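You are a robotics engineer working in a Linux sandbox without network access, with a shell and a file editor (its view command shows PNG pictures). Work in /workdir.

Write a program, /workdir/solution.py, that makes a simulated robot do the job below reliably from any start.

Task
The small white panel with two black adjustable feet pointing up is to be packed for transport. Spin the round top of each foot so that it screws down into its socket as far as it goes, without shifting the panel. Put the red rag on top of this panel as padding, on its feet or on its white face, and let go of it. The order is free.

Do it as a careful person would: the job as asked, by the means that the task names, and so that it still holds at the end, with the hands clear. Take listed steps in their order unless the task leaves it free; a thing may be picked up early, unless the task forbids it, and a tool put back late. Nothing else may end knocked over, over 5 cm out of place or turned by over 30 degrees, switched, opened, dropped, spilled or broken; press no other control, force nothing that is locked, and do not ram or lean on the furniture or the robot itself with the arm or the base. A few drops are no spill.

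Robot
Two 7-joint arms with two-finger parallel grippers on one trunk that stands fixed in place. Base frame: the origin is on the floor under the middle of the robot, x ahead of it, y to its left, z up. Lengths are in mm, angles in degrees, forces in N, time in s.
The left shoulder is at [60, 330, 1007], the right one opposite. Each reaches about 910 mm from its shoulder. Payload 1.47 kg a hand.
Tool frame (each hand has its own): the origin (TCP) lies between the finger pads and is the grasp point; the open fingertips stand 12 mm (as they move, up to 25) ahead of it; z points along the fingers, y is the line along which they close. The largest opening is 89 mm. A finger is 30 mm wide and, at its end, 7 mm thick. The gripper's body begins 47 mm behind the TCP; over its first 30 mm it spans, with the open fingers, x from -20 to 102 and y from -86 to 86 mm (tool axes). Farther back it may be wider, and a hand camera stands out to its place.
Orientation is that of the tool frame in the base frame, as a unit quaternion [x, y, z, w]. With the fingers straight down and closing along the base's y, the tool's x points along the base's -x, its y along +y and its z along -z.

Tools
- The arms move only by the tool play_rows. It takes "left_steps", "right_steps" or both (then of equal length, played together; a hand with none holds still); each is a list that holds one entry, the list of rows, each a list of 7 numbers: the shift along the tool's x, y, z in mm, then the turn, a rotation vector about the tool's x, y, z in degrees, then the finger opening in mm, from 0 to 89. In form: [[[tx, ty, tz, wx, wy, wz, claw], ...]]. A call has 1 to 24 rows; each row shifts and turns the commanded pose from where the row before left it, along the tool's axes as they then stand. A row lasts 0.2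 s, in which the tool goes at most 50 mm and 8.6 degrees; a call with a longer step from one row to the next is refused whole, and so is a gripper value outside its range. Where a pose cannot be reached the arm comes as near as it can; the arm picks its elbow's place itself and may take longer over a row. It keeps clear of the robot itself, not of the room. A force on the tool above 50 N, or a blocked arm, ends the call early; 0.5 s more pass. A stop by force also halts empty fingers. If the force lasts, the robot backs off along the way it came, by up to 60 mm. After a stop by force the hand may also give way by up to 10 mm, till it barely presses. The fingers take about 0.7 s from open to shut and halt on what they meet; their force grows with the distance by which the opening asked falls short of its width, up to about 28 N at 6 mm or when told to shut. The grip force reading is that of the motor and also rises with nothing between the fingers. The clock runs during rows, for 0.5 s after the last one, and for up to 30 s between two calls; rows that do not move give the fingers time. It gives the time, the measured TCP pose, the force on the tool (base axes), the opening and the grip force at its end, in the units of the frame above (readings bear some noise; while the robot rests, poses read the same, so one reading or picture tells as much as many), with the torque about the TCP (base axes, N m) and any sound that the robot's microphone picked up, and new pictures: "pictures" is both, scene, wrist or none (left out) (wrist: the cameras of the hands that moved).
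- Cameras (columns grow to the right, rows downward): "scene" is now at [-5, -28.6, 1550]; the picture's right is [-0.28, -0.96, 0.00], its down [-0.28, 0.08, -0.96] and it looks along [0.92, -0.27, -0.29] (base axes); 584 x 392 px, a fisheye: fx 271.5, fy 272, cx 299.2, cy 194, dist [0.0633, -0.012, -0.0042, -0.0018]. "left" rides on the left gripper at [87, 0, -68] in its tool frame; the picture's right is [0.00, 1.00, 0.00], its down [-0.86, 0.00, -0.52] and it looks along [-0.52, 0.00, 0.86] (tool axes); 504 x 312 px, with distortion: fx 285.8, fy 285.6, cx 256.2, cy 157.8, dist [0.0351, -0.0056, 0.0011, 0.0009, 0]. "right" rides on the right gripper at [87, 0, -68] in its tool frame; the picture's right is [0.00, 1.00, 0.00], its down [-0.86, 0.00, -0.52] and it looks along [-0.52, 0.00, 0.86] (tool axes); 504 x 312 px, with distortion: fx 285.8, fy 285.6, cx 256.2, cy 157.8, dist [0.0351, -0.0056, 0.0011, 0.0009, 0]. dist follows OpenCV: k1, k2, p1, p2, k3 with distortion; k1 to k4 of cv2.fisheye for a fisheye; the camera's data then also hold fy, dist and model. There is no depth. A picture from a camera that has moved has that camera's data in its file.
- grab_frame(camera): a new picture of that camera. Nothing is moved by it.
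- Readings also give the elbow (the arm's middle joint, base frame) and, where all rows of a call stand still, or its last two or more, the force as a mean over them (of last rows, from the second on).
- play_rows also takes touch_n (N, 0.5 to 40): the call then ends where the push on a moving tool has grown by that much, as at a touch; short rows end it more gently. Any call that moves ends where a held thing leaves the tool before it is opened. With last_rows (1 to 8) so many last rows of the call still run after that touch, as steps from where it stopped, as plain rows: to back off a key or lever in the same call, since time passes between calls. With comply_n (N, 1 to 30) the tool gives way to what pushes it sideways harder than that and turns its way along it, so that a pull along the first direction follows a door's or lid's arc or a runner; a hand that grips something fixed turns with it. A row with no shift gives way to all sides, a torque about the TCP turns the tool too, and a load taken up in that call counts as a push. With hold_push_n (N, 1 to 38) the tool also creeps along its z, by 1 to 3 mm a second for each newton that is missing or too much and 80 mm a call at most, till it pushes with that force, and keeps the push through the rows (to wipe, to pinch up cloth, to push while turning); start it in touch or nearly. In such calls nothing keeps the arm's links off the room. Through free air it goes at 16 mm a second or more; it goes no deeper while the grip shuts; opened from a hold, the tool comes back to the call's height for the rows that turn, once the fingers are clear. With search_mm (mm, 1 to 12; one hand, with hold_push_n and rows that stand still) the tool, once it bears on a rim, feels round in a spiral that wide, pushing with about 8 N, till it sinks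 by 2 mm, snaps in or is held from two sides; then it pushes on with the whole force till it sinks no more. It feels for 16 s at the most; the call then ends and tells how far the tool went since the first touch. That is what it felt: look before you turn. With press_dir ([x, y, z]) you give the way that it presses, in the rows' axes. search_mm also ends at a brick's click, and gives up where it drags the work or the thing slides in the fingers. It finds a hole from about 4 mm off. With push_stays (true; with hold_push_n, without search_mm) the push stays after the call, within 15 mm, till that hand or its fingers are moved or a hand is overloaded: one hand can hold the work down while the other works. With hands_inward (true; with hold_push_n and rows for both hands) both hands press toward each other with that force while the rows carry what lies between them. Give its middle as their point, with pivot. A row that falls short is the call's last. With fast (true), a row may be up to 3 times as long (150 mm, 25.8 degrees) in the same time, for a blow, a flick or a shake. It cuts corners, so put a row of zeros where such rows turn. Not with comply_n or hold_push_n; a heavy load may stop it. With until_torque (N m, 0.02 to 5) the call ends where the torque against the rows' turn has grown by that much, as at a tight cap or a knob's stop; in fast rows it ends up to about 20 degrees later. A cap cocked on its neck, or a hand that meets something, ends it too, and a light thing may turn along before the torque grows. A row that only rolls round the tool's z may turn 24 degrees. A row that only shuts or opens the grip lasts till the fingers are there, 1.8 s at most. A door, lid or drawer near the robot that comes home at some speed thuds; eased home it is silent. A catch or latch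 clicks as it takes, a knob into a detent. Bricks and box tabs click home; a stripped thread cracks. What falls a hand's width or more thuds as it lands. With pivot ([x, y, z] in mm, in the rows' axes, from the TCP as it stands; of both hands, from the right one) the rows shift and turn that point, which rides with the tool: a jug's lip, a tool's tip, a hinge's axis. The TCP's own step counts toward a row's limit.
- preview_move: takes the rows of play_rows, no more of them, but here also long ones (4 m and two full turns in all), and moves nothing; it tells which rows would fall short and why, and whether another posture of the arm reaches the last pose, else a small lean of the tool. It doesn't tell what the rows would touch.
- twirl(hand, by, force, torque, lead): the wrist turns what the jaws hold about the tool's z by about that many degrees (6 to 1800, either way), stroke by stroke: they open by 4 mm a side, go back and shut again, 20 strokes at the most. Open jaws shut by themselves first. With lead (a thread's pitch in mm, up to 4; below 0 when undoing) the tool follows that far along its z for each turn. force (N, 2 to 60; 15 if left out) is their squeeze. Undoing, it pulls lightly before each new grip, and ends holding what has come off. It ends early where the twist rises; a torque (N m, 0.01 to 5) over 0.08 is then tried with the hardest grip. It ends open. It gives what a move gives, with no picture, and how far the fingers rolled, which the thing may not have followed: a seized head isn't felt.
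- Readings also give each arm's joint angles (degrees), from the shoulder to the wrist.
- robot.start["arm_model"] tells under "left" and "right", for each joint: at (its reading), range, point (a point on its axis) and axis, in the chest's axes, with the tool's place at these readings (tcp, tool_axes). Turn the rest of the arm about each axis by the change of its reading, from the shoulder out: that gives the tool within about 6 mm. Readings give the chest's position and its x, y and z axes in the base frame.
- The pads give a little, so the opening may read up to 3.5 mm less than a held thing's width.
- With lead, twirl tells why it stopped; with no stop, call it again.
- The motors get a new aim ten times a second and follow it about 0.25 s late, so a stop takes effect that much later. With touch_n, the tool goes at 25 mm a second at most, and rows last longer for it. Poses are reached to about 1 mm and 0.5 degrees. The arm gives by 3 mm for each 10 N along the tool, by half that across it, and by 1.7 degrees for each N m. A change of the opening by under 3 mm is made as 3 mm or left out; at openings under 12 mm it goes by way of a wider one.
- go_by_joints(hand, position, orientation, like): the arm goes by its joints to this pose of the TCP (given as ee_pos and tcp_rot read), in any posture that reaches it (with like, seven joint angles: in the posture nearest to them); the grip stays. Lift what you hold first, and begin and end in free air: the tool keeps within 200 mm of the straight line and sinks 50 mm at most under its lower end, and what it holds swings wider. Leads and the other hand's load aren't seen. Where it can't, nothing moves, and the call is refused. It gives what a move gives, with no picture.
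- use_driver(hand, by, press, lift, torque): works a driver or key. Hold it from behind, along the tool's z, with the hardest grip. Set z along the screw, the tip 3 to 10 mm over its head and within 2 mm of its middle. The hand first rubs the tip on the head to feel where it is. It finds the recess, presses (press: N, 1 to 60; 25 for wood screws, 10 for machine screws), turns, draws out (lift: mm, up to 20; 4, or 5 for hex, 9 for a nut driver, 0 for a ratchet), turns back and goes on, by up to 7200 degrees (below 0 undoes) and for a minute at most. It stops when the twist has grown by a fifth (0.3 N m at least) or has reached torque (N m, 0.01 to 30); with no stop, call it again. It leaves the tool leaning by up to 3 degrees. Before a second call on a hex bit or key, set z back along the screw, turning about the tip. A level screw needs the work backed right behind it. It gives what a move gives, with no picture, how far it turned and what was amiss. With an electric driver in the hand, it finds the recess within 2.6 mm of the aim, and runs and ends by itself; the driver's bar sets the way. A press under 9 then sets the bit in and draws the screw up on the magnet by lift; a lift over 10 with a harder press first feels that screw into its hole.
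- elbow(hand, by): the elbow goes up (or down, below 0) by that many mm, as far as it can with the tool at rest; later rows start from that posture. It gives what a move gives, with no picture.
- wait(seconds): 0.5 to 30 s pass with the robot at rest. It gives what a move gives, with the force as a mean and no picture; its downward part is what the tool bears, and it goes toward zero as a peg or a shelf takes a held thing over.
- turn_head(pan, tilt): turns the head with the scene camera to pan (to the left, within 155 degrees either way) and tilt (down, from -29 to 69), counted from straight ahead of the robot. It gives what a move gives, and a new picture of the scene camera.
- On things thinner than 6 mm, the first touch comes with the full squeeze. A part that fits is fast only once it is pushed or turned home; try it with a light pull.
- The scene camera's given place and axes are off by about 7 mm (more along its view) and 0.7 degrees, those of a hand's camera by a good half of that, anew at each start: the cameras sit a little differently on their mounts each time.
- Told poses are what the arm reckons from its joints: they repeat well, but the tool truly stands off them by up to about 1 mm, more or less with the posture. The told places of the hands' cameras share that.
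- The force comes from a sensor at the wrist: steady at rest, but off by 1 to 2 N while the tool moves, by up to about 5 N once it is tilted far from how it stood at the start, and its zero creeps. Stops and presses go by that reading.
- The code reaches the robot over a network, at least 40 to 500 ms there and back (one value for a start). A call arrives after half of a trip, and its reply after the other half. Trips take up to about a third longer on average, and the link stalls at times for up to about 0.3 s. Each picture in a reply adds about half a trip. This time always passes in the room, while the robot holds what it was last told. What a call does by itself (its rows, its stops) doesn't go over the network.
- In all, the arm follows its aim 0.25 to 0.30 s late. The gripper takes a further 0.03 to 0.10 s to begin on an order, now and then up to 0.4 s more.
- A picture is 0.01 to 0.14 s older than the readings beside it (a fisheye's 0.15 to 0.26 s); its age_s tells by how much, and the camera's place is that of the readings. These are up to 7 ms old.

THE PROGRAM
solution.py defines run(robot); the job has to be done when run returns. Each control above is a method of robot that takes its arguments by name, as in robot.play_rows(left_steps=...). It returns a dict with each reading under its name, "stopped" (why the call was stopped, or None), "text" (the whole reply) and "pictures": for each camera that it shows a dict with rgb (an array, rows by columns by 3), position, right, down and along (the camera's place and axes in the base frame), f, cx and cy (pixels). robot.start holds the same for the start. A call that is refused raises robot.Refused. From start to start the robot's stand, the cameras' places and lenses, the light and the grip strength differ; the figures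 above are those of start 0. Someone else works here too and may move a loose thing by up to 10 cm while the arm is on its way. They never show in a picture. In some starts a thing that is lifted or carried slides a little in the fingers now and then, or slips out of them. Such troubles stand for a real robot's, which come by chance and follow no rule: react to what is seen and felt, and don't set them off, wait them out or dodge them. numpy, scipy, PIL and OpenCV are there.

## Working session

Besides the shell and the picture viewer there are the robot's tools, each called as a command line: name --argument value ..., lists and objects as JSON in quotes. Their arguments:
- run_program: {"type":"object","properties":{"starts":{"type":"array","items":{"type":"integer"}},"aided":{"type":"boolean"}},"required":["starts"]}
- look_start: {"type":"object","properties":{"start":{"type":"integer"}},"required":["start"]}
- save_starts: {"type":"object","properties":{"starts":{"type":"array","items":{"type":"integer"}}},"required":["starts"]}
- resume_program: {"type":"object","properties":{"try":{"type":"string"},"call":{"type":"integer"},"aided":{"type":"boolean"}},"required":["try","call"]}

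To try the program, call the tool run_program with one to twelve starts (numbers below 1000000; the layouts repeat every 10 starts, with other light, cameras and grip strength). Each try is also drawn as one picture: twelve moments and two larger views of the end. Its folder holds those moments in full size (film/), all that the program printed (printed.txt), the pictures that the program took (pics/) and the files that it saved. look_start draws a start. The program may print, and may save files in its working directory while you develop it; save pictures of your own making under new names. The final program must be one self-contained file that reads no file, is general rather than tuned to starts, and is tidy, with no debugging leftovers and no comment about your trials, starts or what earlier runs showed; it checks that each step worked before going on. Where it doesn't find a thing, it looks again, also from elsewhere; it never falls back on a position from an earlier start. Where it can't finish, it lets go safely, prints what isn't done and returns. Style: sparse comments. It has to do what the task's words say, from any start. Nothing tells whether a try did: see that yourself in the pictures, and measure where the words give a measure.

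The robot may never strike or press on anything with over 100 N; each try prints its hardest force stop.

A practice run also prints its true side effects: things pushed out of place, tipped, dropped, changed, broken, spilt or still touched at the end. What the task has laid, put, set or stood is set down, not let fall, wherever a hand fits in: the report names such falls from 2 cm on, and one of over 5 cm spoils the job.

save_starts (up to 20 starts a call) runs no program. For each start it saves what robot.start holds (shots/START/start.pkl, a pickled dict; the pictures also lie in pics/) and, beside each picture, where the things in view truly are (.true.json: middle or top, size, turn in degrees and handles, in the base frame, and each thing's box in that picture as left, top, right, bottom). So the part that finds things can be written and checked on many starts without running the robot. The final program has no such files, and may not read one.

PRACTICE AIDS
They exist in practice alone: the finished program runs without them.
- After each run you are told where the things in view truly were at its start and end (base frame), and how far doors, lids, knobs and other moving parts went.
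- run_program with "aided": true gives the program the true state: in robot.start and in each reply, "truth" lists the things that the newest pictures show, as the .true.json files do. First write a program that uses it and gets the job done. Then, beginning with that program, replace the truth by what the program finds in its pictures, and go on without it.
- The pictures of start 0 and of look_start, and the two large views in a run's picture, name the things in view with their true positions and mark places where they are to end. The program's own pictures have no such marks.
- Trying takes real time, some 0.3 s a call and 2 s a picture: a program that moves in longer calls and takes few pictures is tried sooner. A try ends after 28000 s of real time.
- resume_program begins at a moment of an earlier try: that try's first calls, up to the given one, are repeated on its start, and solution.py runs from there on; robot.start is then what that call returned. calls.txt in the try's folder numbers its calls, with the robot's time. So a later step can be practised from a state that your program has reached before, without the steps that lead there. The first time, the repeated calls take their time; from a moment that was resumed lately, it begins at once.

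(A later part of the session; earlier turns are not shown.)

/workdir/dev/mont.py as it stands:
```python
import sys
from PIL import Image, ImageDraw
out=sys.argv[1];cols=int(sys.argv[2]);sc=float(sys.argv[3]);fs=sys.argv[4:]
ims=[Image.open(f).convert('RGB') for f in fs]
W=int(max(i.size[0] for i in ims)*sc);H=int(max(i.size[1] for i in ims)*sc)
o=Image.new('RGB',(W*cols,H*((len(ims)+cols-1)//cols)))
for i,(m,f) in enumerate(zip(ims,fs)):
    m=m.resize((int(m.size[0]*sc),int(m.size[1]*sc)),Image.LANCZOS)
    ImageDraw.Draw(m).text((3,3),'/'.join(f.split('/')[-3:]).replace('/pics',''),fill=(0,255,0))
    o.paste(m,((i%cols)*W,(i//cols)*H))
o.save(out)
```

run_program --starts '[0,5,8,17,12,4]' --aided true

```text
start 0: the program ran to its end; ended at 36 s after 28 calls; force stops 0; side effects: none; picture: runs/006_start0/film.png
truly, at the start (base frame, mm): left adjustable foot middle [645.0, -140.0, 1040.0], turned to 180.0 degrees (shut 0.0, open 720.0); right adjustable foot middle [815.0, -140.0, 1043.0], turned to 270.0 degrees (shut 0.0, open 720.0); red rag middle [754.0, 101.0, 943.0], its own corners [[759.0, 126.0, 926.0], [791.0, 63.0, 928.0], [832.0, 42.0, 926.0], [661.0, 124.0, 927.0]], 30% lying open; upturned base panel middle [730.0, -140.0, 963.0], turned 0.0 degrees; left leg thread middle [645.0, -140.0, 1003.0], slid to 5.0 (shut 0.0, open 20.0)
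truly, at the end (base frame, mm): left adjustable foot middle [645.0, -140.0, 1040.0], turned to 180.0 degrees (shut 0.0, open 720.0); right adjustable foot middle [815.0, -140.0, 1043.0], turned to 270.0 degrees (shut 0.0, open 720.0); red rag middle [754.0, 101.0, 943.0], its own corners [[759.0, 126.0, 926.0], [791.0, 63.0, 928.0], [832.0, 42.0, 926.0], [661.0, 124.0, 927.0]], 30% lying open; upturned base panel middle [730.0, -140.0, 963.0], turned 0.0 degrees; white door leaf middle [765.0, 93.0, 917.0], turned -78.0 degrees; white door leaf middle [752.0, 83.0, 899.0], turned -79.0 degrees; black bubble wrap middle [672.0, 206.0, 867.0], its own corners [[375.0, 507.0, 725.0], [450.0, -248.0, 882.0], [1005.0, -180.0, 888.0], [874.0, 513.0, 700.0]], 84% lying open; right leg thread middle [815.0, -140.0, 1005.0], slid to 7.5 (shut 0.0, open 20.0); mobile phone middle [825.0, 330.0, 930.0], turned -128.0 degrees; left leg thread middle [645.0, -140.0, 1003.0], slid to 5.0 (shut 0.0, open 20.0); open bag of cap nuts middle [998.0, 400.0, 930.0]; door side light switch middle [1039.0, 460.0, 1120.0], turned to 5.0 degrees (shut -5.0, open 5.0)
truly, parts that move: left adjustable foot turns from 0 (shut) to 720 (open) degrees: 180 at the start, 180 to 180 on the way, 180 at the end; right adjustable foot turns from 0 (shut) to 720 (open) degrees: 270 at the start, 270 to 270 on the way, 270 at the end; left leg thread slides from 0 (shut) to 20 (open) mm: 5 at the start, 5 to 5 on the way, 5 at the end; right leg thread slides from 0 (shut) to 20 (open) mm: 7.5 at the start, 7.5 to 7.5 on the way, 7.5 at the end; end sliding window slides from 0 (shut) to 780 (open) mm: 0 at the start, 0 to 0 on the way, 0 at the end; door side light switch turns from -5 (shut) to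 5 (open) degrees: 5 at the start, 5 to 5 on the way, 5 at the end
right [32.1, -52.7, -25.4, 142.8, 0.7, 20.9, -22.3]
left [32.3, -53.0, -25.6, 143.1, 0.8, 20.6, -22.6]
right [17.3, -17.1, -0.1, 123.5, 2.9, 33.6, -4.4]
right [ 620. -136. 1071.] err [0.5 0.2 0.7] [0.1 0.1 0.1] [6.2, 0.1, 18.1, 113.4, -36.3, 37.7, 57.8] [108.0, -308.1, 1300.0] None
free 12.8 [ 619.6 -135.  1070.9] yaw -10.0 F [-1.1, 1.1, -0.5] T [-0.12, -0.17, -0.08] w 88.9 0.0 [  6.   0.  18. 114. -36.  38.  58.] None
right [ 628. -160. 1071.] err [0.5 0.9 0.1] [ 0.2 -0.4  0.3] [6.3, 1.2, 4.1, 111.7, 39.1, 40.9, -64.2] [117.9, -320.0, 1299.1] None
free 16.6 [ 628.9 -159.1 1070.7] yaw 50.0 F [-0.4, 1.3, -0.4] T [-0.11, -0.06, -0.1] w 88.9 0.0 [  6.   1.   4. 112.  39.  41. -64.] None
right [ 604. -189. 1117.] err [-0.1 -0.8 -0.4] [ 0.2  0.4 -0.1] [4.2, -5.4, 1.9, 111.5, 36.5, 49.1, -61.8] [85.1, -326.1, 1304.0] None
right [ 717. -170. 1123.] err [-0.2  0.5  1. ] [-0.3  0.  -0.2] [11.4, 7.8, 2.6, 107.0, 7.8, 13.5, -9.8] [149.0, -310.0, 1290.1] None
right [ 784. -138. 1068.] err [ 0.1  1.  -1. ] [ 0.1 -0.1  0.4] [34.1, 26.6, -22.2, 90.2, -24.0, 16.7, 41.2] [216.0, -247.9, 1246.8] None
free 22.3 [ 783.7 -138.1 1067.5] yaw -2.5 F [-1.1, 1.8, -0.8] T [-0.16, -0.19, -0.2] w 88.9 0.1 [ 34.  27. -22.  90. -24.  17.  41.] None
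right [ 790. -159. 1068.] err [-0.2 -0.5 -0.4] [-0.2 -0.2 -0.4] [-23.1, 32.6, 42.8, 88.5, 7.8, 19.4, -37.6] [248.8, -371.9, 1232.9] None
free 25.7 [ 789.4 -159.  1067.2] yaw 36.6 F [-0.6, 2.5, -0.6] T [-0.17, -0.12, -0.28] w 88.9 0.1 [-23.  33.  43.  88.   8.  20. -38.] None
right [ 733. -202. 1123.] err [ 0.1 -0.5 -0.6] [-0.1  0.1 -0.1] [-41.9, 19.0, 55.8, 98.7, 20.2, 25.3, -46.1] [181.1, -379.9, 1274.0] None
right [-3.9, -0.5, 5.3, 89.6, 63.0, 71.2, -79.6]
left [-10.2, 29.4, 21.9, 101.1, -43.2, -25.5, 24.2]

start 5: the program ran to its end; ended at 30 s after 17 calls; force stops 0; side effects: none; picture: runs/006_start5/film.png
truly, at the start (base frame, mm): left adjustable foot middle [645.0, -90.0, 1040.0], turned to 180.0 degrees (shut 0.0, open 720.0); right adjustable foot middle [815.0, -90.0, 1043.0], turned to 270.0 degrees (shut 0.0, open 720.0); red rag middle [754.0, 151.0, 943.0], its own corners [[759.0, 176.0, 926.0], [791.0, 112.0, 928.0], [832.0, 91.0, 926.0], [661.0, 174.0, 927.0]], 30% lying open; upturned base panel middle [730.0, -90.0, 963.0], turned 0.0 degrees; left leg thread middle [645.0, -90.0, 1003.0], slid to 5.0 (shut 0.0, open 20.0)
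truly, at the end (base frame, mm): left adjustable foot middle [645.0, -90.0, 1040.0], turned to 180.0 degrees (shut 0.0, open 720.0); right adjustable foot middle [815.0, -90.0, 1043.0], turned to 270.0 degrees (shut 0.0, open 720.0); red rag middle [754.0, 151.0, 943.0], its own corners [[759.0, 176.0, 926.0], [791.0, 112.0, 928.0], [832.0, 91.0, 926.0], [661.0, 174.0, 927.0]], 30% lying open; upturned base panel middle [730.0, -90.0, 963.0], turned 0.0 degrees; right leg thread middle [815.0, -90.0, 1005.0], slid to 7.5 (shut 0.0, open 20.0); left leg thread middle [645.0, -90.0, 1003.0], slid to 5.0 (shut 0.0, open 20.0); white door leaf middle [765.0, 143.0, 917.0], turned -78.0 degrees; white door leaf middle [752.0, 133.0, 899.0], turned -80.0 degrees; end sliding window middle [1071.0, -146.0, 1270.0], slid to 0.0 (shut 0.0, open 780.0); black bubble wrap middle [672.0, 256.0, 867.0], its own corners [[375.0, 557.0, 725.0], [450.0, -198.0, 882.0], [1005.0, -130.0, 888.0], [874.0, 563.0, 700.0]], 84% lying open
truly, parts that move: left adjustable foot turns from 0 (shut) to 720 (open) degrees: 180 at the start, 180 to 180 on the way, 180 at the end; right adjustable foot turns from 0 (shut) to 720 (open) degrees: 270 at the start, 270 to 270 on the way, 270 at the end; left leg thread slides from 0 (shut) to 20 (open) mm: 5 at the start, 5 to 5 on the way, 5 at the end; right leg thread slides from 0 (shut) to 20 (open) mm: 7.5 at the start, 7.5 to 7.5 on the way, 7.5 at the end; end sliding window slides from 0 (shut) to 780 (open) mm: 0 at the start, 0 to 0 on the way, 0 at the end
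right [32.2, -52.9, -25.4, 143.0, 0.2, 20.7, -21.9]
left [32.2, -53.0, -25.4, 143.2, 0.5, 20.6, -22.3]
right [24.9, -13.9, -1.6, 120.7, -4.6, 33.1, 6.1]
right [ 620.  -86. 1071.] err [ 0.3 -0.2 -0.3] [-0.3  0.1  0. ] [20.0, 4.7, 10.3, 107.4, -39.3, 42.4, 63.5] [128.1, -295.0, 1295.1] None
free 15.3 [ 620.   -85.  1070.7] yaw -10.1 F [-0.1, -0.2, -0.4] T [0.04, -0.06, 0.02] w 88.8 0.0 [ 20.   5.  10. 107. -39.  42.  64.] None
right [ 628. -110. 1071.] err [-0.6 -0.  -0.1] [ 0.  0. -0.] [9.6, 3.0, 6.7, 110.3, 35.5, 37.4, -56.8] [126.0, -313.0, 1297.0] None
free 19.3 [ 627.8 -110.  1070.1] yaw 50.1 F [0.1, -0.5, 0.3] T [0.06, 0.02, 0.04] w 88.8 0.0 [ 10.   3.   7. 110.  36.  37. -57.] None
right [ 604. -139. 1117.] err [ 0.3  0.5 -0.5] [ 0.  0. -0.] [7.7, -4.0, 4.9, 110.8, 34.1, 44.8, -55.8] [91.2, -321.1, 1303.0] None
right [ 717. -120. 1123.] err [ 0.9 -0.5  0.2] [-0.1  0.2 -0.1] [17.1, 10.5, 0.5, 103.6, -2.4, 14.1, 2.6] [160.1, -299.0, 1285.1] None
right [ 784.  -88. 1068.] err [-1.  -0.5  1.7] [ 0.2 -0.2  0.2] [37.0, 29.6, -21.3, 84.5, -27.3, 21.2, 47.2] [220.9, -233.1, 1237.1] None
free 27.0 [ 782.6  -87.7 1068.1] yaw -2.6 F [-0.1, -0.5, -0.2] T [0.07, -0.03, 0.06] w 88.8 0.0 [ 37.  30. -21.  84. -27.  21.  47.] None
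right [ 790. -109. 1068.] err [-0.6  0.7  1.1] [ 0.   0.  -0.1] [-15.5, 33.8, 39.2, 85.7, 2.7, 18.5, -29.7] [258.1, -351.0, 1228.0] None
free 30.3 [ 790.2 -109.3 1067.6] yaw 36.8 F [0.1, -0.7, -0.1] T [0.1, -0.01, 0.08] w 88.8 0.1 [-15.  34.  39.  86.   3.  18. -30.] None

start 8: the program ran to its end; ended at 28 s after 17 calls; force stops 0; side effects: none; picture: runs/006_start8/film.png
truly, at the start (base frame, mm): left adjustable foot middle [645.0, -90.0, 1040.0], turned to 180.0 degrees (shut 0.0, open 720.0); right adjustable foot middle [815.0, -90.0, 1043.0], turned to 270.0 degrees (shut 0.0, open 720.0); red rag middle [754.0, 151.0, 943.0], its own corners [[759.0, 176.0, 926.0], [791.0, 112.0, 928.0], [832.0, 91.0, 926.0], [661.0, 174.0, 927.0]], 30% lying open; upturned base panel middle [730.0, -90.0, 963.0], turned 0.0 degrees; left leg thread middle [645.0, -90.0, 1003.0], slid to 5.0 (shut 0.0, open 20.0)
truly, at the end (base frame, mm): left adjustable foot middle [645.0, -90.0, 1040.0], turned to 180.0 degrees (shut 0.0, open 720.0); right adjustable foot middle [815.0, -90.0, 1043.0], turned to 270.0 degrees (shut 0.0, open 720.0); red rag middle [754.0, 151.0, 943.0], its own corners [[759.0, 176.0, 926.0], [791.0, 112.0, 928.0], [832.0, 91.0, 926.0], [661.0, 174.0, 927.0]], 30% lying open; upturned base panel middle [730.0, -90.0, 963.0], turned 0.0 degrees; right leg thread middle [815.0, -90.0, 1005.0], slid to 7.5 (shut 0.0, open 20.0); left leg thread middle [645.0, -90.0, 1003.0], slid to 5.0 (shut 0.0, open 20.0); white door leaf middle [765.0, 143.0, 917.0], turned -78.0 degrees; white door leaf middle [752.0, 133.0, 899.0], turned -80.0 degrees; end sliding window middle [1071.0, -146.0, 1270.0], slid to 0.0 (shut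 0.0, open 780.0); black bubble wrap middle [672.0, 256.0, 867.0], its own corners [[375.0, 557.0, 725.0], [450.0, -198.0, 882.0], [1005.0, -130.0, 888.0], [874.0, 563.0, 700.0]], 84% lying open
truly, parts that move: left adjustable foot turns from 0 (shut) to 720 (open) degrees: 180 at the start, 180 to 180 on the way, 180 at the end; right adjustable foot turns from 0 (shut) to 720 (open) degrees: 270 at the start, 270 to 270 on the way, 270 at the end; left leg thread slides from 0 (shut) to 20 (open) mm: 5 at the start, 5 to 5 on the way, 5 at the end; right leg thread slides from 0 (shut) to 20 (open) mm: 7.5 at the start, 7.5 to 7.5 on the way, 7.5 at the end; end sliding window slides from 0 (shut) to 780 (open) mm: 0 at the start, 0 to 0 on the way, 0 at the end
right [32.1, -52.8, -25.4, 142.8, 1.2, 20.9, -22.6]
left [32.0, -52.9, -25.2, 143.3, 1.2, 20.2, -22.8]
right [24.2, -13.7, -1.0, 120.4, -4.2, 33.3, 5.8]
right [ 620.  -86. 1071.] err [-0.6  0.3 -1. ] [ 0.1  0.2 -0.1] [19.0, 4.6, 11.3, 107.7, -39.1, 42.2, 63.7] [126.9, -296.0, 1295.1] None
free 13.8 [ 619.2  -85.2 1069.6] yaw -10.0 F [0.5, -0.4, 0.0] T [0.06, 0.07, 0.03] w 88.7 0.1 [ 19.   5.  11. 108. -39.  42.  64.] None
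right [ 628. -110. 1071.] err [ 0.8 -0.3  1.1] [-0.2 -0.2  0.1] [9.1, 3.2, 7.3, 110.0, 35.2, 37.4, -56.7] [126.1, -313.1, 1296.9] None
free 17.5 [ 629.2 -110.2 1071.5] yaw 49.8 F [0.2, 0.0, 0.1] T [0.0, 0.03, -0.01] w 88.7 0.0 [  9.   3.   7. 110.  35.  37. -57.] None
right [ 604. -139. 1117.] err [-0.8 -0.2 -1.1] [-0.2 -0.1 -0.1] [7.2, -4.3, 5.5, 111.2, 34.0, 44.5, -55.9] [88.9, -320.9, 1303.0] None
right [ 717. -120. 1123.] err [1.1 1.1 1.7] [ 0.1 -0.1  0.2] [16.5, 10.6, 1.3, 103.5, -2.4, 13.9, 2.5] [160.9, -298.9, 1285.0] None
right [ 784.  -88. 1068.] err [-0.6 -1.7 -1.2] [-0.1  0.2  0. ] [36.8, 29.9, -21.1, 84.3, -27.5, 21.7, 47.3] [222.1, -232.0, 1237.0] None
free 24.3 [ 782.8  -89.2 1066.5] yaw -3.0 F [0.6, -0.3, 0.3] T [0.04, 0.1, 0.03] w 88.7 0.1 [ 37.  30. -21.  84. -28.  22.  47.] None
right [ 790. -109. 1068.] err [ 0.6  0.4 -0.2] [-0.2  0.2  0. ] [-15.7, 34.2, 39.5, 85.3, 1.8, 18.7, -29.3] [259.8, -350.9, 1226.9] None
free 27.7 [ 790.3 -108.3 1067.3] yaw 36.9 F [0.4, -0.2, 0.1] T [0.01, 0.09, 0.04] w 88.7 0.0 [-16.  34.  39.  85.   2.  19. -29.] None

start 17: the program ran to its end; ended at 31 s after 17 calls; force stops 0; side effects: none; picture: runs/006_start17/film.png
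truly, at the start (base frame, mm): left adjustable foot middle [695.0, -90.0, 1040.0], turned to 180.0 degrees (shut 0.0, open 720.0); right adjustable foot middle [865.0, -90.0, 1043.0], turned to 270.0 degrees (shut 0.0, open 720.0); red rag middle [804.0, 151.0, 943.0], its own corners [[809.0, 176.0, 926.0], [841.0, 112.0, 928.0], [882.0, 91.0, 926.0], [711.0, 174.0, 927.0]], 30% lying open; upturned base panel middle [780.0, -90.0, 963.0], turned 0.0 degrees; left leg thread middle [695.0, -90.0, 1003.0], slid to 5.0 (shut 0.0, open 20.0)
truly, at the end (base frame, mm): left adjustable foot middle [695.0, -90.0, 1040.0], turned to 180.0 degrees (shut 0.0, open 720.0); right adjustable foot middle [865.0, -90.0, 1043.0], turned to 270.0 degrees (shut 0.0, open 720.0); red rag middle [804.0, 151.0, 943.0], its own corners [[809.0, 176.0, 926.0], [841.0, 112.0, 928.0], [882.0, 91.0, 926.0], [711.0, 174.0, 927.0]], 30% lying open; upturned base panel middle [780.0, -90.0, 963.0], turned 0.0 degrees; right leg thread middle [865.0, -90.0, 1005.0], slid to 7.5 (shut 0.0, open 20.0); left leg thread middle [695.0, -90.0, 1003.0], slid to 5.0 (shut 0.0, open 20.0); white door leaf middle [815.0, 143.0, 917.0], turned -78.0 degrees; white door leaf middle [802.0, 133.0, 899.0], turned -80.0 degrees; end sliding window middle [1121.0, -146.0, 1270.0], slid to 0.0 (shut 0.0, open 780.0); black bubble wrap middle [722.0, 256.0, 867.0], its own corners [[425.0, 557.0, 725.0], [500.0, -198.0, 882.0], [1055.0, -130.0, 888.0], [924.0, 563.0, 700.0]], 84% lying open
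truly, parts that move: left adjustable foot turns from 0 (shut) to 720 (open) degrees: 180 at the start, 180 to 180 on the way, 180 at the end; right adjustable foot turns from 0 (shut) to 720 (open) degrees: 270 at the start, 270 to 270 on the way, 270 at the end; left leg thread slides from 0 (shut) to 20 (open) mm: 5 at the start, 5 to 5 on the way, 5 at the end; right leg thread slides from 0 (shut) to 20 (open) mm: 7.5 at the start, 7.5 to 7.5 on the way, 7.5 at the end; end sliding window slides from 0 (shut) to 780 (open) mm: 0 at the start, 0 to 0 on the way, 0 at the end
right [32.6, -53.2, -25.8, 143.1, 0.6, 20.7, -22.6]
left [32.3, -52.9, -25.5, 143.0, 0.4, 20.7, -21.9]
right [21.7, -4.7, -0.7, 111.3, -1.3, 33.5, 1.9]
right [ 670.  -86. 1071.] err [ 0.2 -0.6  0.9] [-0.3 -0.3 -0.1] [26.5, 12.7, 1.0, 97.6, -36.7, 41.9, 59.2] [163.0, -277.0, 1281.0] None
free 15.5 [ 669.4  -85.  1070.7] yaw -10.3 F [-0.2, 0.6, 0.9] T [-0.06, 0.06, -0.05] w 88.7 0.0 [ 27.  13.   1.  98. -37.  42.  59.] None
right [ 678. -110. 1071.] err [ 0.7 -0.6  0.7] [ 0.2 -0.1  0.3] [-4.4, 13.1, 20.9, 98.8, 28.8, 38.6, -53.4] [175.1, -320.1, 1281.1] None
free 19.6 [ 679.1 -109.8 1071.2] yaw 50.2 F [0.5, -0.4, 0.4] T [0.02, 0.08, 0.08] w 88.7 0.1 [ -4.  13.  21.  99.  29.  38. -53.] None
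right [ 654. -139. 1117.] err [ 0.1  0.1 -0.4] [0.2 0.1 0.1] [-7.4, 5.9, 19.8, 99.9, 31.1, 45.9, -54.5] [141.0, -323.0, 1292.8] None
right [ 767. -120. 1123.] err [ 0.4 -0.7 -0.2] [-0.1  0.2 -0.1] [13.1, 19.9, 3.8, 90.9, -2.0, 17.4, 0.8] [204.9, -293.0, 1265.1] None
right [ 834.  -88. 1068.] err [-0.6 -0.4  0.5] [-0.1 -0.2  0.1] [32.4, 40.9, -19.8, 67.6, -17.2, 25.8, 38.1] [263.1, -221.9, 1196.1] None
free 27.4 [ 832.9  -87.7 1067.9] yaw -3.0 F [0.3, 0.6, 0.4] T [-0.06, 0.07, -0.07] w 88.7 0.0 [ 32.  41. -20.  67. -17.  26.  38.] None
right [ 840. -109. 1068.] err [-0.2  0.8  1.6] [0.4 0.2 0.2] [-7.2, 44.1, 32.6, 66.5, 2.4, 26.5, -31.0] [297.1, -331.0, 1187.0] None
free 30.8 [ 840.3 -109.7 1067.6] yaw 37.2 F [0.1, -0.6, 0.2] T [0.05, 0.03, 0.07] w 88.7 0.0 [ -7.  44.  32.  67.   2.  26. -31.] None

start 12: the program ran to its end; ended at 26 s after 17 calls; force stops 0; side effects: none; picture: runs/006_start12/film.png
truly, at the start (base frame, mm): left adjustable foot middle [645.0, -90.0, 1040.0], turned to 180.0 degrees (shut 0.0, open 720.0); right adjustable foot middle [815.0, -90.0, 1043.0], turned to 270.0 degrees (shut 0.0, open 720.0); red rag middle [754.0, 151.0, 943.0], its own corners [[759.0, 176.0, 926.0], [791.0, 113.0, 928.0], [832.0, 92.0, 926.0], [661.0, 174.0, 927.0]], 30% lying open; upturned base panel middle [730.0, -90.0, 963.0], turned 0.0 degrees; left leg thread middle [645.0, -90.0, 1003.0], slid to 5.0 (shut 0.0, open 20.0)
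truly, at the end (base frame, mm): left adjustable foot middle [645.0, -90.0, 1040.0], turned to 180.0 degrees (shut 0.0, open 720.0); right adjustable foot middle [815.0, -90.0, 1043.0], turned to 270.0 degrees (shut 0.0, open 720.0); red rag middle [754.0, 151.0, 943.0], its own corners [[759.0, 176.0, 926.0], [791.0, 113.0, 928.0], [832.0, 92.0, 926.0], [661.0, 174.0, 927.0]], 30% lying open; upturned base panel middle [730.0, -90.0, 963.0], turned 0.0 degrees; right leg thread middle [815.0, -90.0, 1005.0], slid to 7.5 (shut 0.0, open 20.0); left leg thread middle [645.0, -90.0, 1003.0], slid to 5.0 (shut 0.0, open 20.0); white door leaf middle [765.0, 143.0, 917.0], turned -78.0 degrees; white door leaf middle [752.0, 133.0, 899.0], turned -79.0 degrees; end sliding window middle [1071.0, -145.0, 1270.0], slid to 0.0 (shut 0.0, open 780.0); black bubble wrap middle [672.0, 256.0, 867.0], its own corners [[375.0, 557.0, 725.0], [450.0, -198.0, 882.0], [1005.0, -130.0, 888.0], [874.0, 563.0, 700.0]], 84% lying open
truly, parts that move: left adjustable foot turns from 0 (shut) to 720 (open) degrees: 180 at the start, 180 to 180 on the way, 180 at the end; right adjustable foot turns from 0 (shut) to 720 (open) degrees: 270 at the start, 270 to 270 on the way, 270 at the end; left leg thread slides from 0 (shut) to 20 (open) mm: 5 at the start, 5 to 5 on the way, 5 at the end; right leg thread slides from 0 (shut) to 20 (open) mm: 7.5 at the start, 7.5 to 7.5 on the way, 7.5 at the end; end sliding window slides from 0 (shut) to 780 (open) mm: 0 at the start, 0 to 0 on the way, 0 at the end
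right [32.3, -52.9, -25.5, 142.9, 0.8, 20.9, -22.6]
left [32.4, -53.1, -25.6, 143.1, 0.5, 20.7, -22.3]
right [24.4, -13.9, -1.2, 120.6, -4.5, 33.3, 6.3]
right [ 620.  -86. 1071.] err [-0.5  0.6 -0.2] [0.2 0.2 0.2] [19.5, 4.5, 10.7, 107.6, -38.8, 42.1, 63.2] [126.9, -296.0, 1295.0] None
free 13.6 [ 619.3  -85.1 1070.4] yaw -9.7 F [-0.1, -0.1, 0.0] T [0.02, -0.01, 0.01] w 88.8 0.0 [ 20.   4.  11. 108. -39.  42.  63.] None
right [ 628. -110. 1071.] err [ 0.9  0.4 -0.5] [-0.3 -0.   0.3] [9.1, 3.5, 7.4, 109.8, 34.9, 37.5, -56.6] [128.0, -312.1, 1296.1] None
free 17.2 [ 629.3 -109.5 1070.2] yaw 50.0 F [0.3, 0.5, -0.4] T [-0.02, 0.01, -0.01] w 88.8 0.2 [  9.   3.   7. 110.  35.  38. -56.] None
right [ 604. -139. 1117.] err [-0.1 -0.2  0.5] [ 0.2 -0.  -0. ] [7.1, -4.2, 5.4, 111.0, 34.5, 44.7, -56.1] [90.0, -321.1, 1302.9] None
right [ 717. -120. 1123.] err [-0.   0.4 -0.1] [-0.4  0.2  0.1] [16.5, 10.5, 1.2, 103.6, -3.5, 14.3, 3.3] [159.9, -299.0, 1286.0] None
right [ 784.  -88. 1068.] err [ 0.4 -0.2 -1. ] [ 0.2 -0.  -0.1] [36.3, 30.1, -20.5, 83.9, -28.0, 21.7, 47.9] [224.1, -233.0, 1236.0] None
free 22.6 [ 784.   -88.1 1067.7] yaw -2.9 F [0.0, -0.4, -0.4] T [0.04, -0.05, 0.03] w 88.8 0.0 [ 36.  30. -20.  84. -28.  22.  48.] None
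right [ 790. -109. 1068.] err [-0.6 -1.   0.1] [-0.2  0.2 -0.1] [-16.5, 34.2, 40.4, 85.8, 1.0, 18.6, -28.8] [259.0, -353.9, 1226.9] None
free 25.9 [ 789.5 -109.6 1067.3] yaw 36.7 F [0.1, -0.2, -0.2] T [0.04, -0.02, 0.03] w 88.8 0.1 [-16.  34.  40.  86.   1.  19. -29.] None

start 4: the program ran to its end; ended at 29 s after 17 calls; force stops 0; side effects: none; picture: runs/006_start4/film.png
truly, at the start (base frame, mm): left adjustable foot middle [695.0, -90.0, 1040.0], turned to 180.0 degrees (shut 0.0, open 720.0); right adjustable foot middle [865.0, -90.0, 1043.0], turned to 270.0 degrees (shut 0.0, open 720.0); red rag middle [804.0, 151.0, 943.0], its own corners [[809.0, 176.0, 926.0], [841.0, 113.0, 928.0], [882.0, 92.0, 926.0], [711.0, 174.0, 927.0]], 30% lying open; upturned base panel middle [780.0, -90.0, 963.0], turned 0.0 degrees; left leg thread middle [695.0, -90.0, 1003.0], slid to 5.0 (shut 0.0, open 20.0)
truly, at the end (base frame, mm): left adjustable foot middle [695.0, -90.0, 1040.0], turned to 180.0 degrees (shut 0.0, open 720.0); right adjustable foot middle [865.0, -90.0, 1043.0], turned to 270.0 degrees (shut 0.0, open 720.0); red rag middle [804.0, 151.0, 943.0], its own corners [[809.0, 176.0, 926.0], [841.0, 113.0, 928.0], [882.0, 92.0, 926.0], [711.0, 174.0, 927.0]], 30% lying open; upturned base panel middle [780.0, -90.0, 963.0], turned 0.0 degrees; right leg thread middle [865.0, -90.0, 1005.0], slid to 7.5 (shut 0.0, open 20.0); left leg thread middle [695.0, -90.0, 1003.0], slid to 5.0 (shut 0.0, open 20.0); white door leaf middle [815.0, 143.0, 917.0], turned -78.0 degrees; white door leaf middle [802.0, 133.0, 899.0], turned -79.0 degrees; end sliding window middle [1121.0, -145.0, 1270.0], slid to 0.0 (shut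 0.0, open 780.0); black bubble wrap middle [722.0, 256.0, 867.0], its own corners [[425.0, 557.0, 725.0], [500.0, -198.0, 882.0], [1055.0, -130.0, 888.0], [924.0, 563.0, 700.0]], 84% lying open
truly, parts that move: left adjustable foot turns from 0 (shut) to 720 (open) degrees: 180 at the start, 180 to 180 on the way, 180 at the end; right adjustable foot turns from 0 (shut) to 720 (open) degrees: 270 at the start, 270 to 270 on the way, 270 at the end; left leg thread slides from 0 (shut) to 20 (open) mm: 5 at the start, 5 to 5 on the way, 5 at the end; right leg thread slides from 0 (shut) to 20 (open) mm: 7.5 at the start, 7.5 to 7.5 on the way, 7.5 at the end; end sliding window slides from 0 (shut) to 780 (open) mm: 0 at the start, 0 to 0 on the way, 0 at the end
right [32.3, -52.9, -25.5, 143.0, 0.7, 20.8, -22.4]
left [32.1, -53.0, -25.4, 143.3, 0.8, 20.3, -22.4]
right [20.3, -4.8, 0.7, 111.4, -1.1, 33.3, 1.5]
right [ 670.  -86. 1071.] err [-0.2 -0.8 -0.1] [ 0.   0.2 -0.1] [25.0, 12.8, 2.5, 97.5, -36.3, 42.1, 58.9] [164.0, -278.9, 1281.0] None
free 13.7 [ 669.3  -86.3 1070.7] yaw -10.0 F [0.9, -0.2, 0.5] T [0.04, 0.15, -0.01] w 88.9 0.0 [ 25.  13.   2.  98. -36.  42.  59.] None
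right [ 678. -110. 1071.] err [0.4 0.2 0.8] [-0.1 -0.4  0.2] [-5.6, 13.1, 22.4, 99.0, 27.9, 38.1, -53.0] [174.9, -321.2, 1281.1] None
free 17.8 [ 678.7 -109.4 1071.5] yaw 49.7 F [0.0, -0.1, 0.8] T [-0.03, 0.04, -0.02] w 88.9 0.1 [ -6.  13.  22.  99.  28.  38. -53.] None
right [ 654. -139. 1117.] err [ 0.   0.3 -0.6] [-0.1  0.3 -0.4] [-8.6, 5.8, 21.2, 100.0, 30.1, 45.6, -53.5] [140.0, -322.9, 1293.1] None
right [ 767. -120. 1123.] err [ 0.7 -0.1  1.1] [ 0.2 -0.2  0.2] [12.0, 20.0, 5.1, 91.0, -2.5, 16.9, 0.9] [205.1, -294.0, 1264.9] None
right [ 834.  -88. 1068.] err [-0.1 -1.4  0.3] [0.1 0.1 0.2] [31.6, 40.9, -18.7, 67.2, -17.6, 26.3, 37.9] [264.1, -224.1, 1196.0] None
free 25.1 [ 833.5  -88.5 1066.7] yaw -2.8 F [1.0, 0.0, 0.9] T [0.01, 0.2, -0.03] w 88.9 0.0 [ 32.  41. -19.  67. -18.  26.  38.] None
right [ 840. -109. 1068.] err [-0.   0.1  0.2] [-0.1 -0.2 -0.1] [-7.3, 43.8, 32.6, 67.3, 1.5, 25.5, -30.6] [296.9, -332.2, 1187.8] None
free 28.6 [ 839.8 -108.8 1067.7] yaw 36.7 F [0.5, -0.1, 0.6] T [-0.01, 0.09, 0.02] w 88.9 0.1 [ -7.  44.  33.  67.   2.  26. -30.] None
```

```bash
cd /workdir; grep -h free runs/006*/printed.txt | cut -c1-110; cd runs/006_start0/pics;  python3 /workdir/dev/mont.py /workdir/m.png 2 1.6 $(ls *.png | tail -4)
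```

```text
free 12.8 [ 619.6 -135.  1070.9] yaw -10.0 F [-1.1, 1.1, -0.5] T [-0.12, -0.17, -0.08] w 88.9 0.0 [  6.   0.  
free 16.6 [ 628.9 -159.1 1070.7] yaw 50.0 F [-0.4, 1.3, -0.4] T [-0.11, -0.06, -0.1] w 88.9 0.0 [  6.   1.   4
free 22.3 [ 783.7 -138.1 1067.5] yaw -2.5 F [-1.1, 1.8, -0.8] T [-0.16, -0.19, -0.2] w 88.9 0.1 [ 34.  27. -22
free 25.7 [ 789.4 -159.  1067.2] yaw 36.6 F [-0.6, 2.5, -0.6] T [-0.17, -0.12, -0.28] w 88.9 0.1 [-23.  33.  4
free 13.6 [ 619.3  -85.1 1070.4] yaw -9.7 F [-0.1, -0.1, 0.0] T [0.02, -0.01, 0.01] w 88.8 0.0 [ 20.   4.  11.
free 17.2 [ 629.3 -109.5 1070.2] yaw 50.0 F [0.3, 0.5, -0.4] T [-0.02, 0.01, -0.01] w 88.8 0.2 [  9.   3.   7.
free 22.6 [ 784.   -88.1 1067.7] yaw -2.9 F [0.0, -0.4, -0.4] T [0.04, -0.05, 0.03] w 88.8 0.0 [ 36.  30. -20.
free 25.9 [ 789.5 -109.6 1067.3] yaw 36.7 F [0.1, -0.2, -0.2] T [0.04, -0.02, 0.03] w 88.8 0.1 [-16.  34.  40.
free 15.5 [ 669.4  -85.  1070.7] yaw -10.3 F [-0.2, 0.6, 0.9] T [-0.06, 0.06, -0.05] w 88.7 0.0 [ 27.  13.   1
free 19.6 [ 679.1 -109.8 1071.2] yaw 50.2 F [0.5, -0.4, 0.4] T [0.02, 0.08, 0.08] w 88.7 0.1 [ -4.  13.  21.  
free 27.4 [ 832.9  -87.7 1067.9] yaw -3.0 F [0.3, 0.6, 0.4] T [-0.06, 0.07, -0.07] w 88.7 0.0 [ 32.  41. -20. 
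free 30.8 [ 840.3 -109.7 1067.6] yaw 37.2 F [0.1, -0.6, 0.2] T [0.05, 0.03, 0.07] w 88.7 0.0 [ -7.  44.  32.  
free 13.7 [ 669.3  -86.3 1070.7] yaw -10.0 F [0.9, -0.2, 0.5] T [0.04, 0.15, -0.01] w 88.9 0.0 [ 25.  13.   2.
free 17.8 [ 678.7 -109.4 1071.5] yaw 49.7 F [0.0, -0.1, 0.8] T [-0.03, 0.04, -0.02] w 88.9 0.1 [ -6.  13.  22.
free 25.1 [ 833.5  -88.5 1066.7] yaw -2.8 F [1.0, 0.0, 0.9] T [0.01, 0.2, -0.03] w 88.9 0.0 [ 32.  41. -19.  6
free 28.6 [ 839.8 -108.8 1067.7] yaw 36.7 F [0.5, -0.1, 0.6] T [-0.01, 0.09, 0.02] w 88.9 0.1 [ -7.  44.  33. 
free 15.3 [ 620.   -85.  1070.7] yaw -10.1 F [-0.1, -0.2, -0.4] T [0.04, -0.06, 0.02] w 88.8 0.0 [ 20.   5.  1
free 19.3 [ 627.8 -110.  1070.1] yaw 50.1 F [0.1, -0.5, 0.3] T [0.06, 0.02, 0.04] w 88.8 0.0 [ 10.   3.   7. 1
free 27.0 [ 782.6  -87.7 1068.1] yaw -2.6 F [-0.1, -0.5, -0.2] T [0.07, -0.03, 0.06] w 88.8 0.0 [ 37.  30. -21
free 30.3 [ 790.2 -109.3 1067.6] yaw 36.8 F [0.1, -0.7, -0.1] T [0.1, -0.01, 0.08] w 88.8 0.1 [-15.  34.  39. 
free 13.8 [ 619.2  -85.2 1069.6] yaw -10.0 F [0.5, -0.4, 0.0] T [0.06, 0.07, 0.03] w 88.7 0.1 [ 19.   5.  11. 
free 17.5 [ 629.2 -110.2 1071.5] yaw 49.8 F [0.2, 0.0, 0.1] T [0.0, 0.03, -0.01] w 88.7 0.0 [  9.   3.   7. 11
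free 24.3 [ 782.8  -89.2 1066.5] yaw -3.0 F [0.6, -0.3, 0.3] T [0.04, 0.1, 0.03] w 88.7 0.1 [ 37.  30. -21.  8
free 27.7 [ 790.3 -108.3 1067.3] yaw 36.9 F [0.4, -0.2, 0.1] T [0.01, 0.09, 0.04] w 88.7 0.0 [-16.  34.  39.  
```

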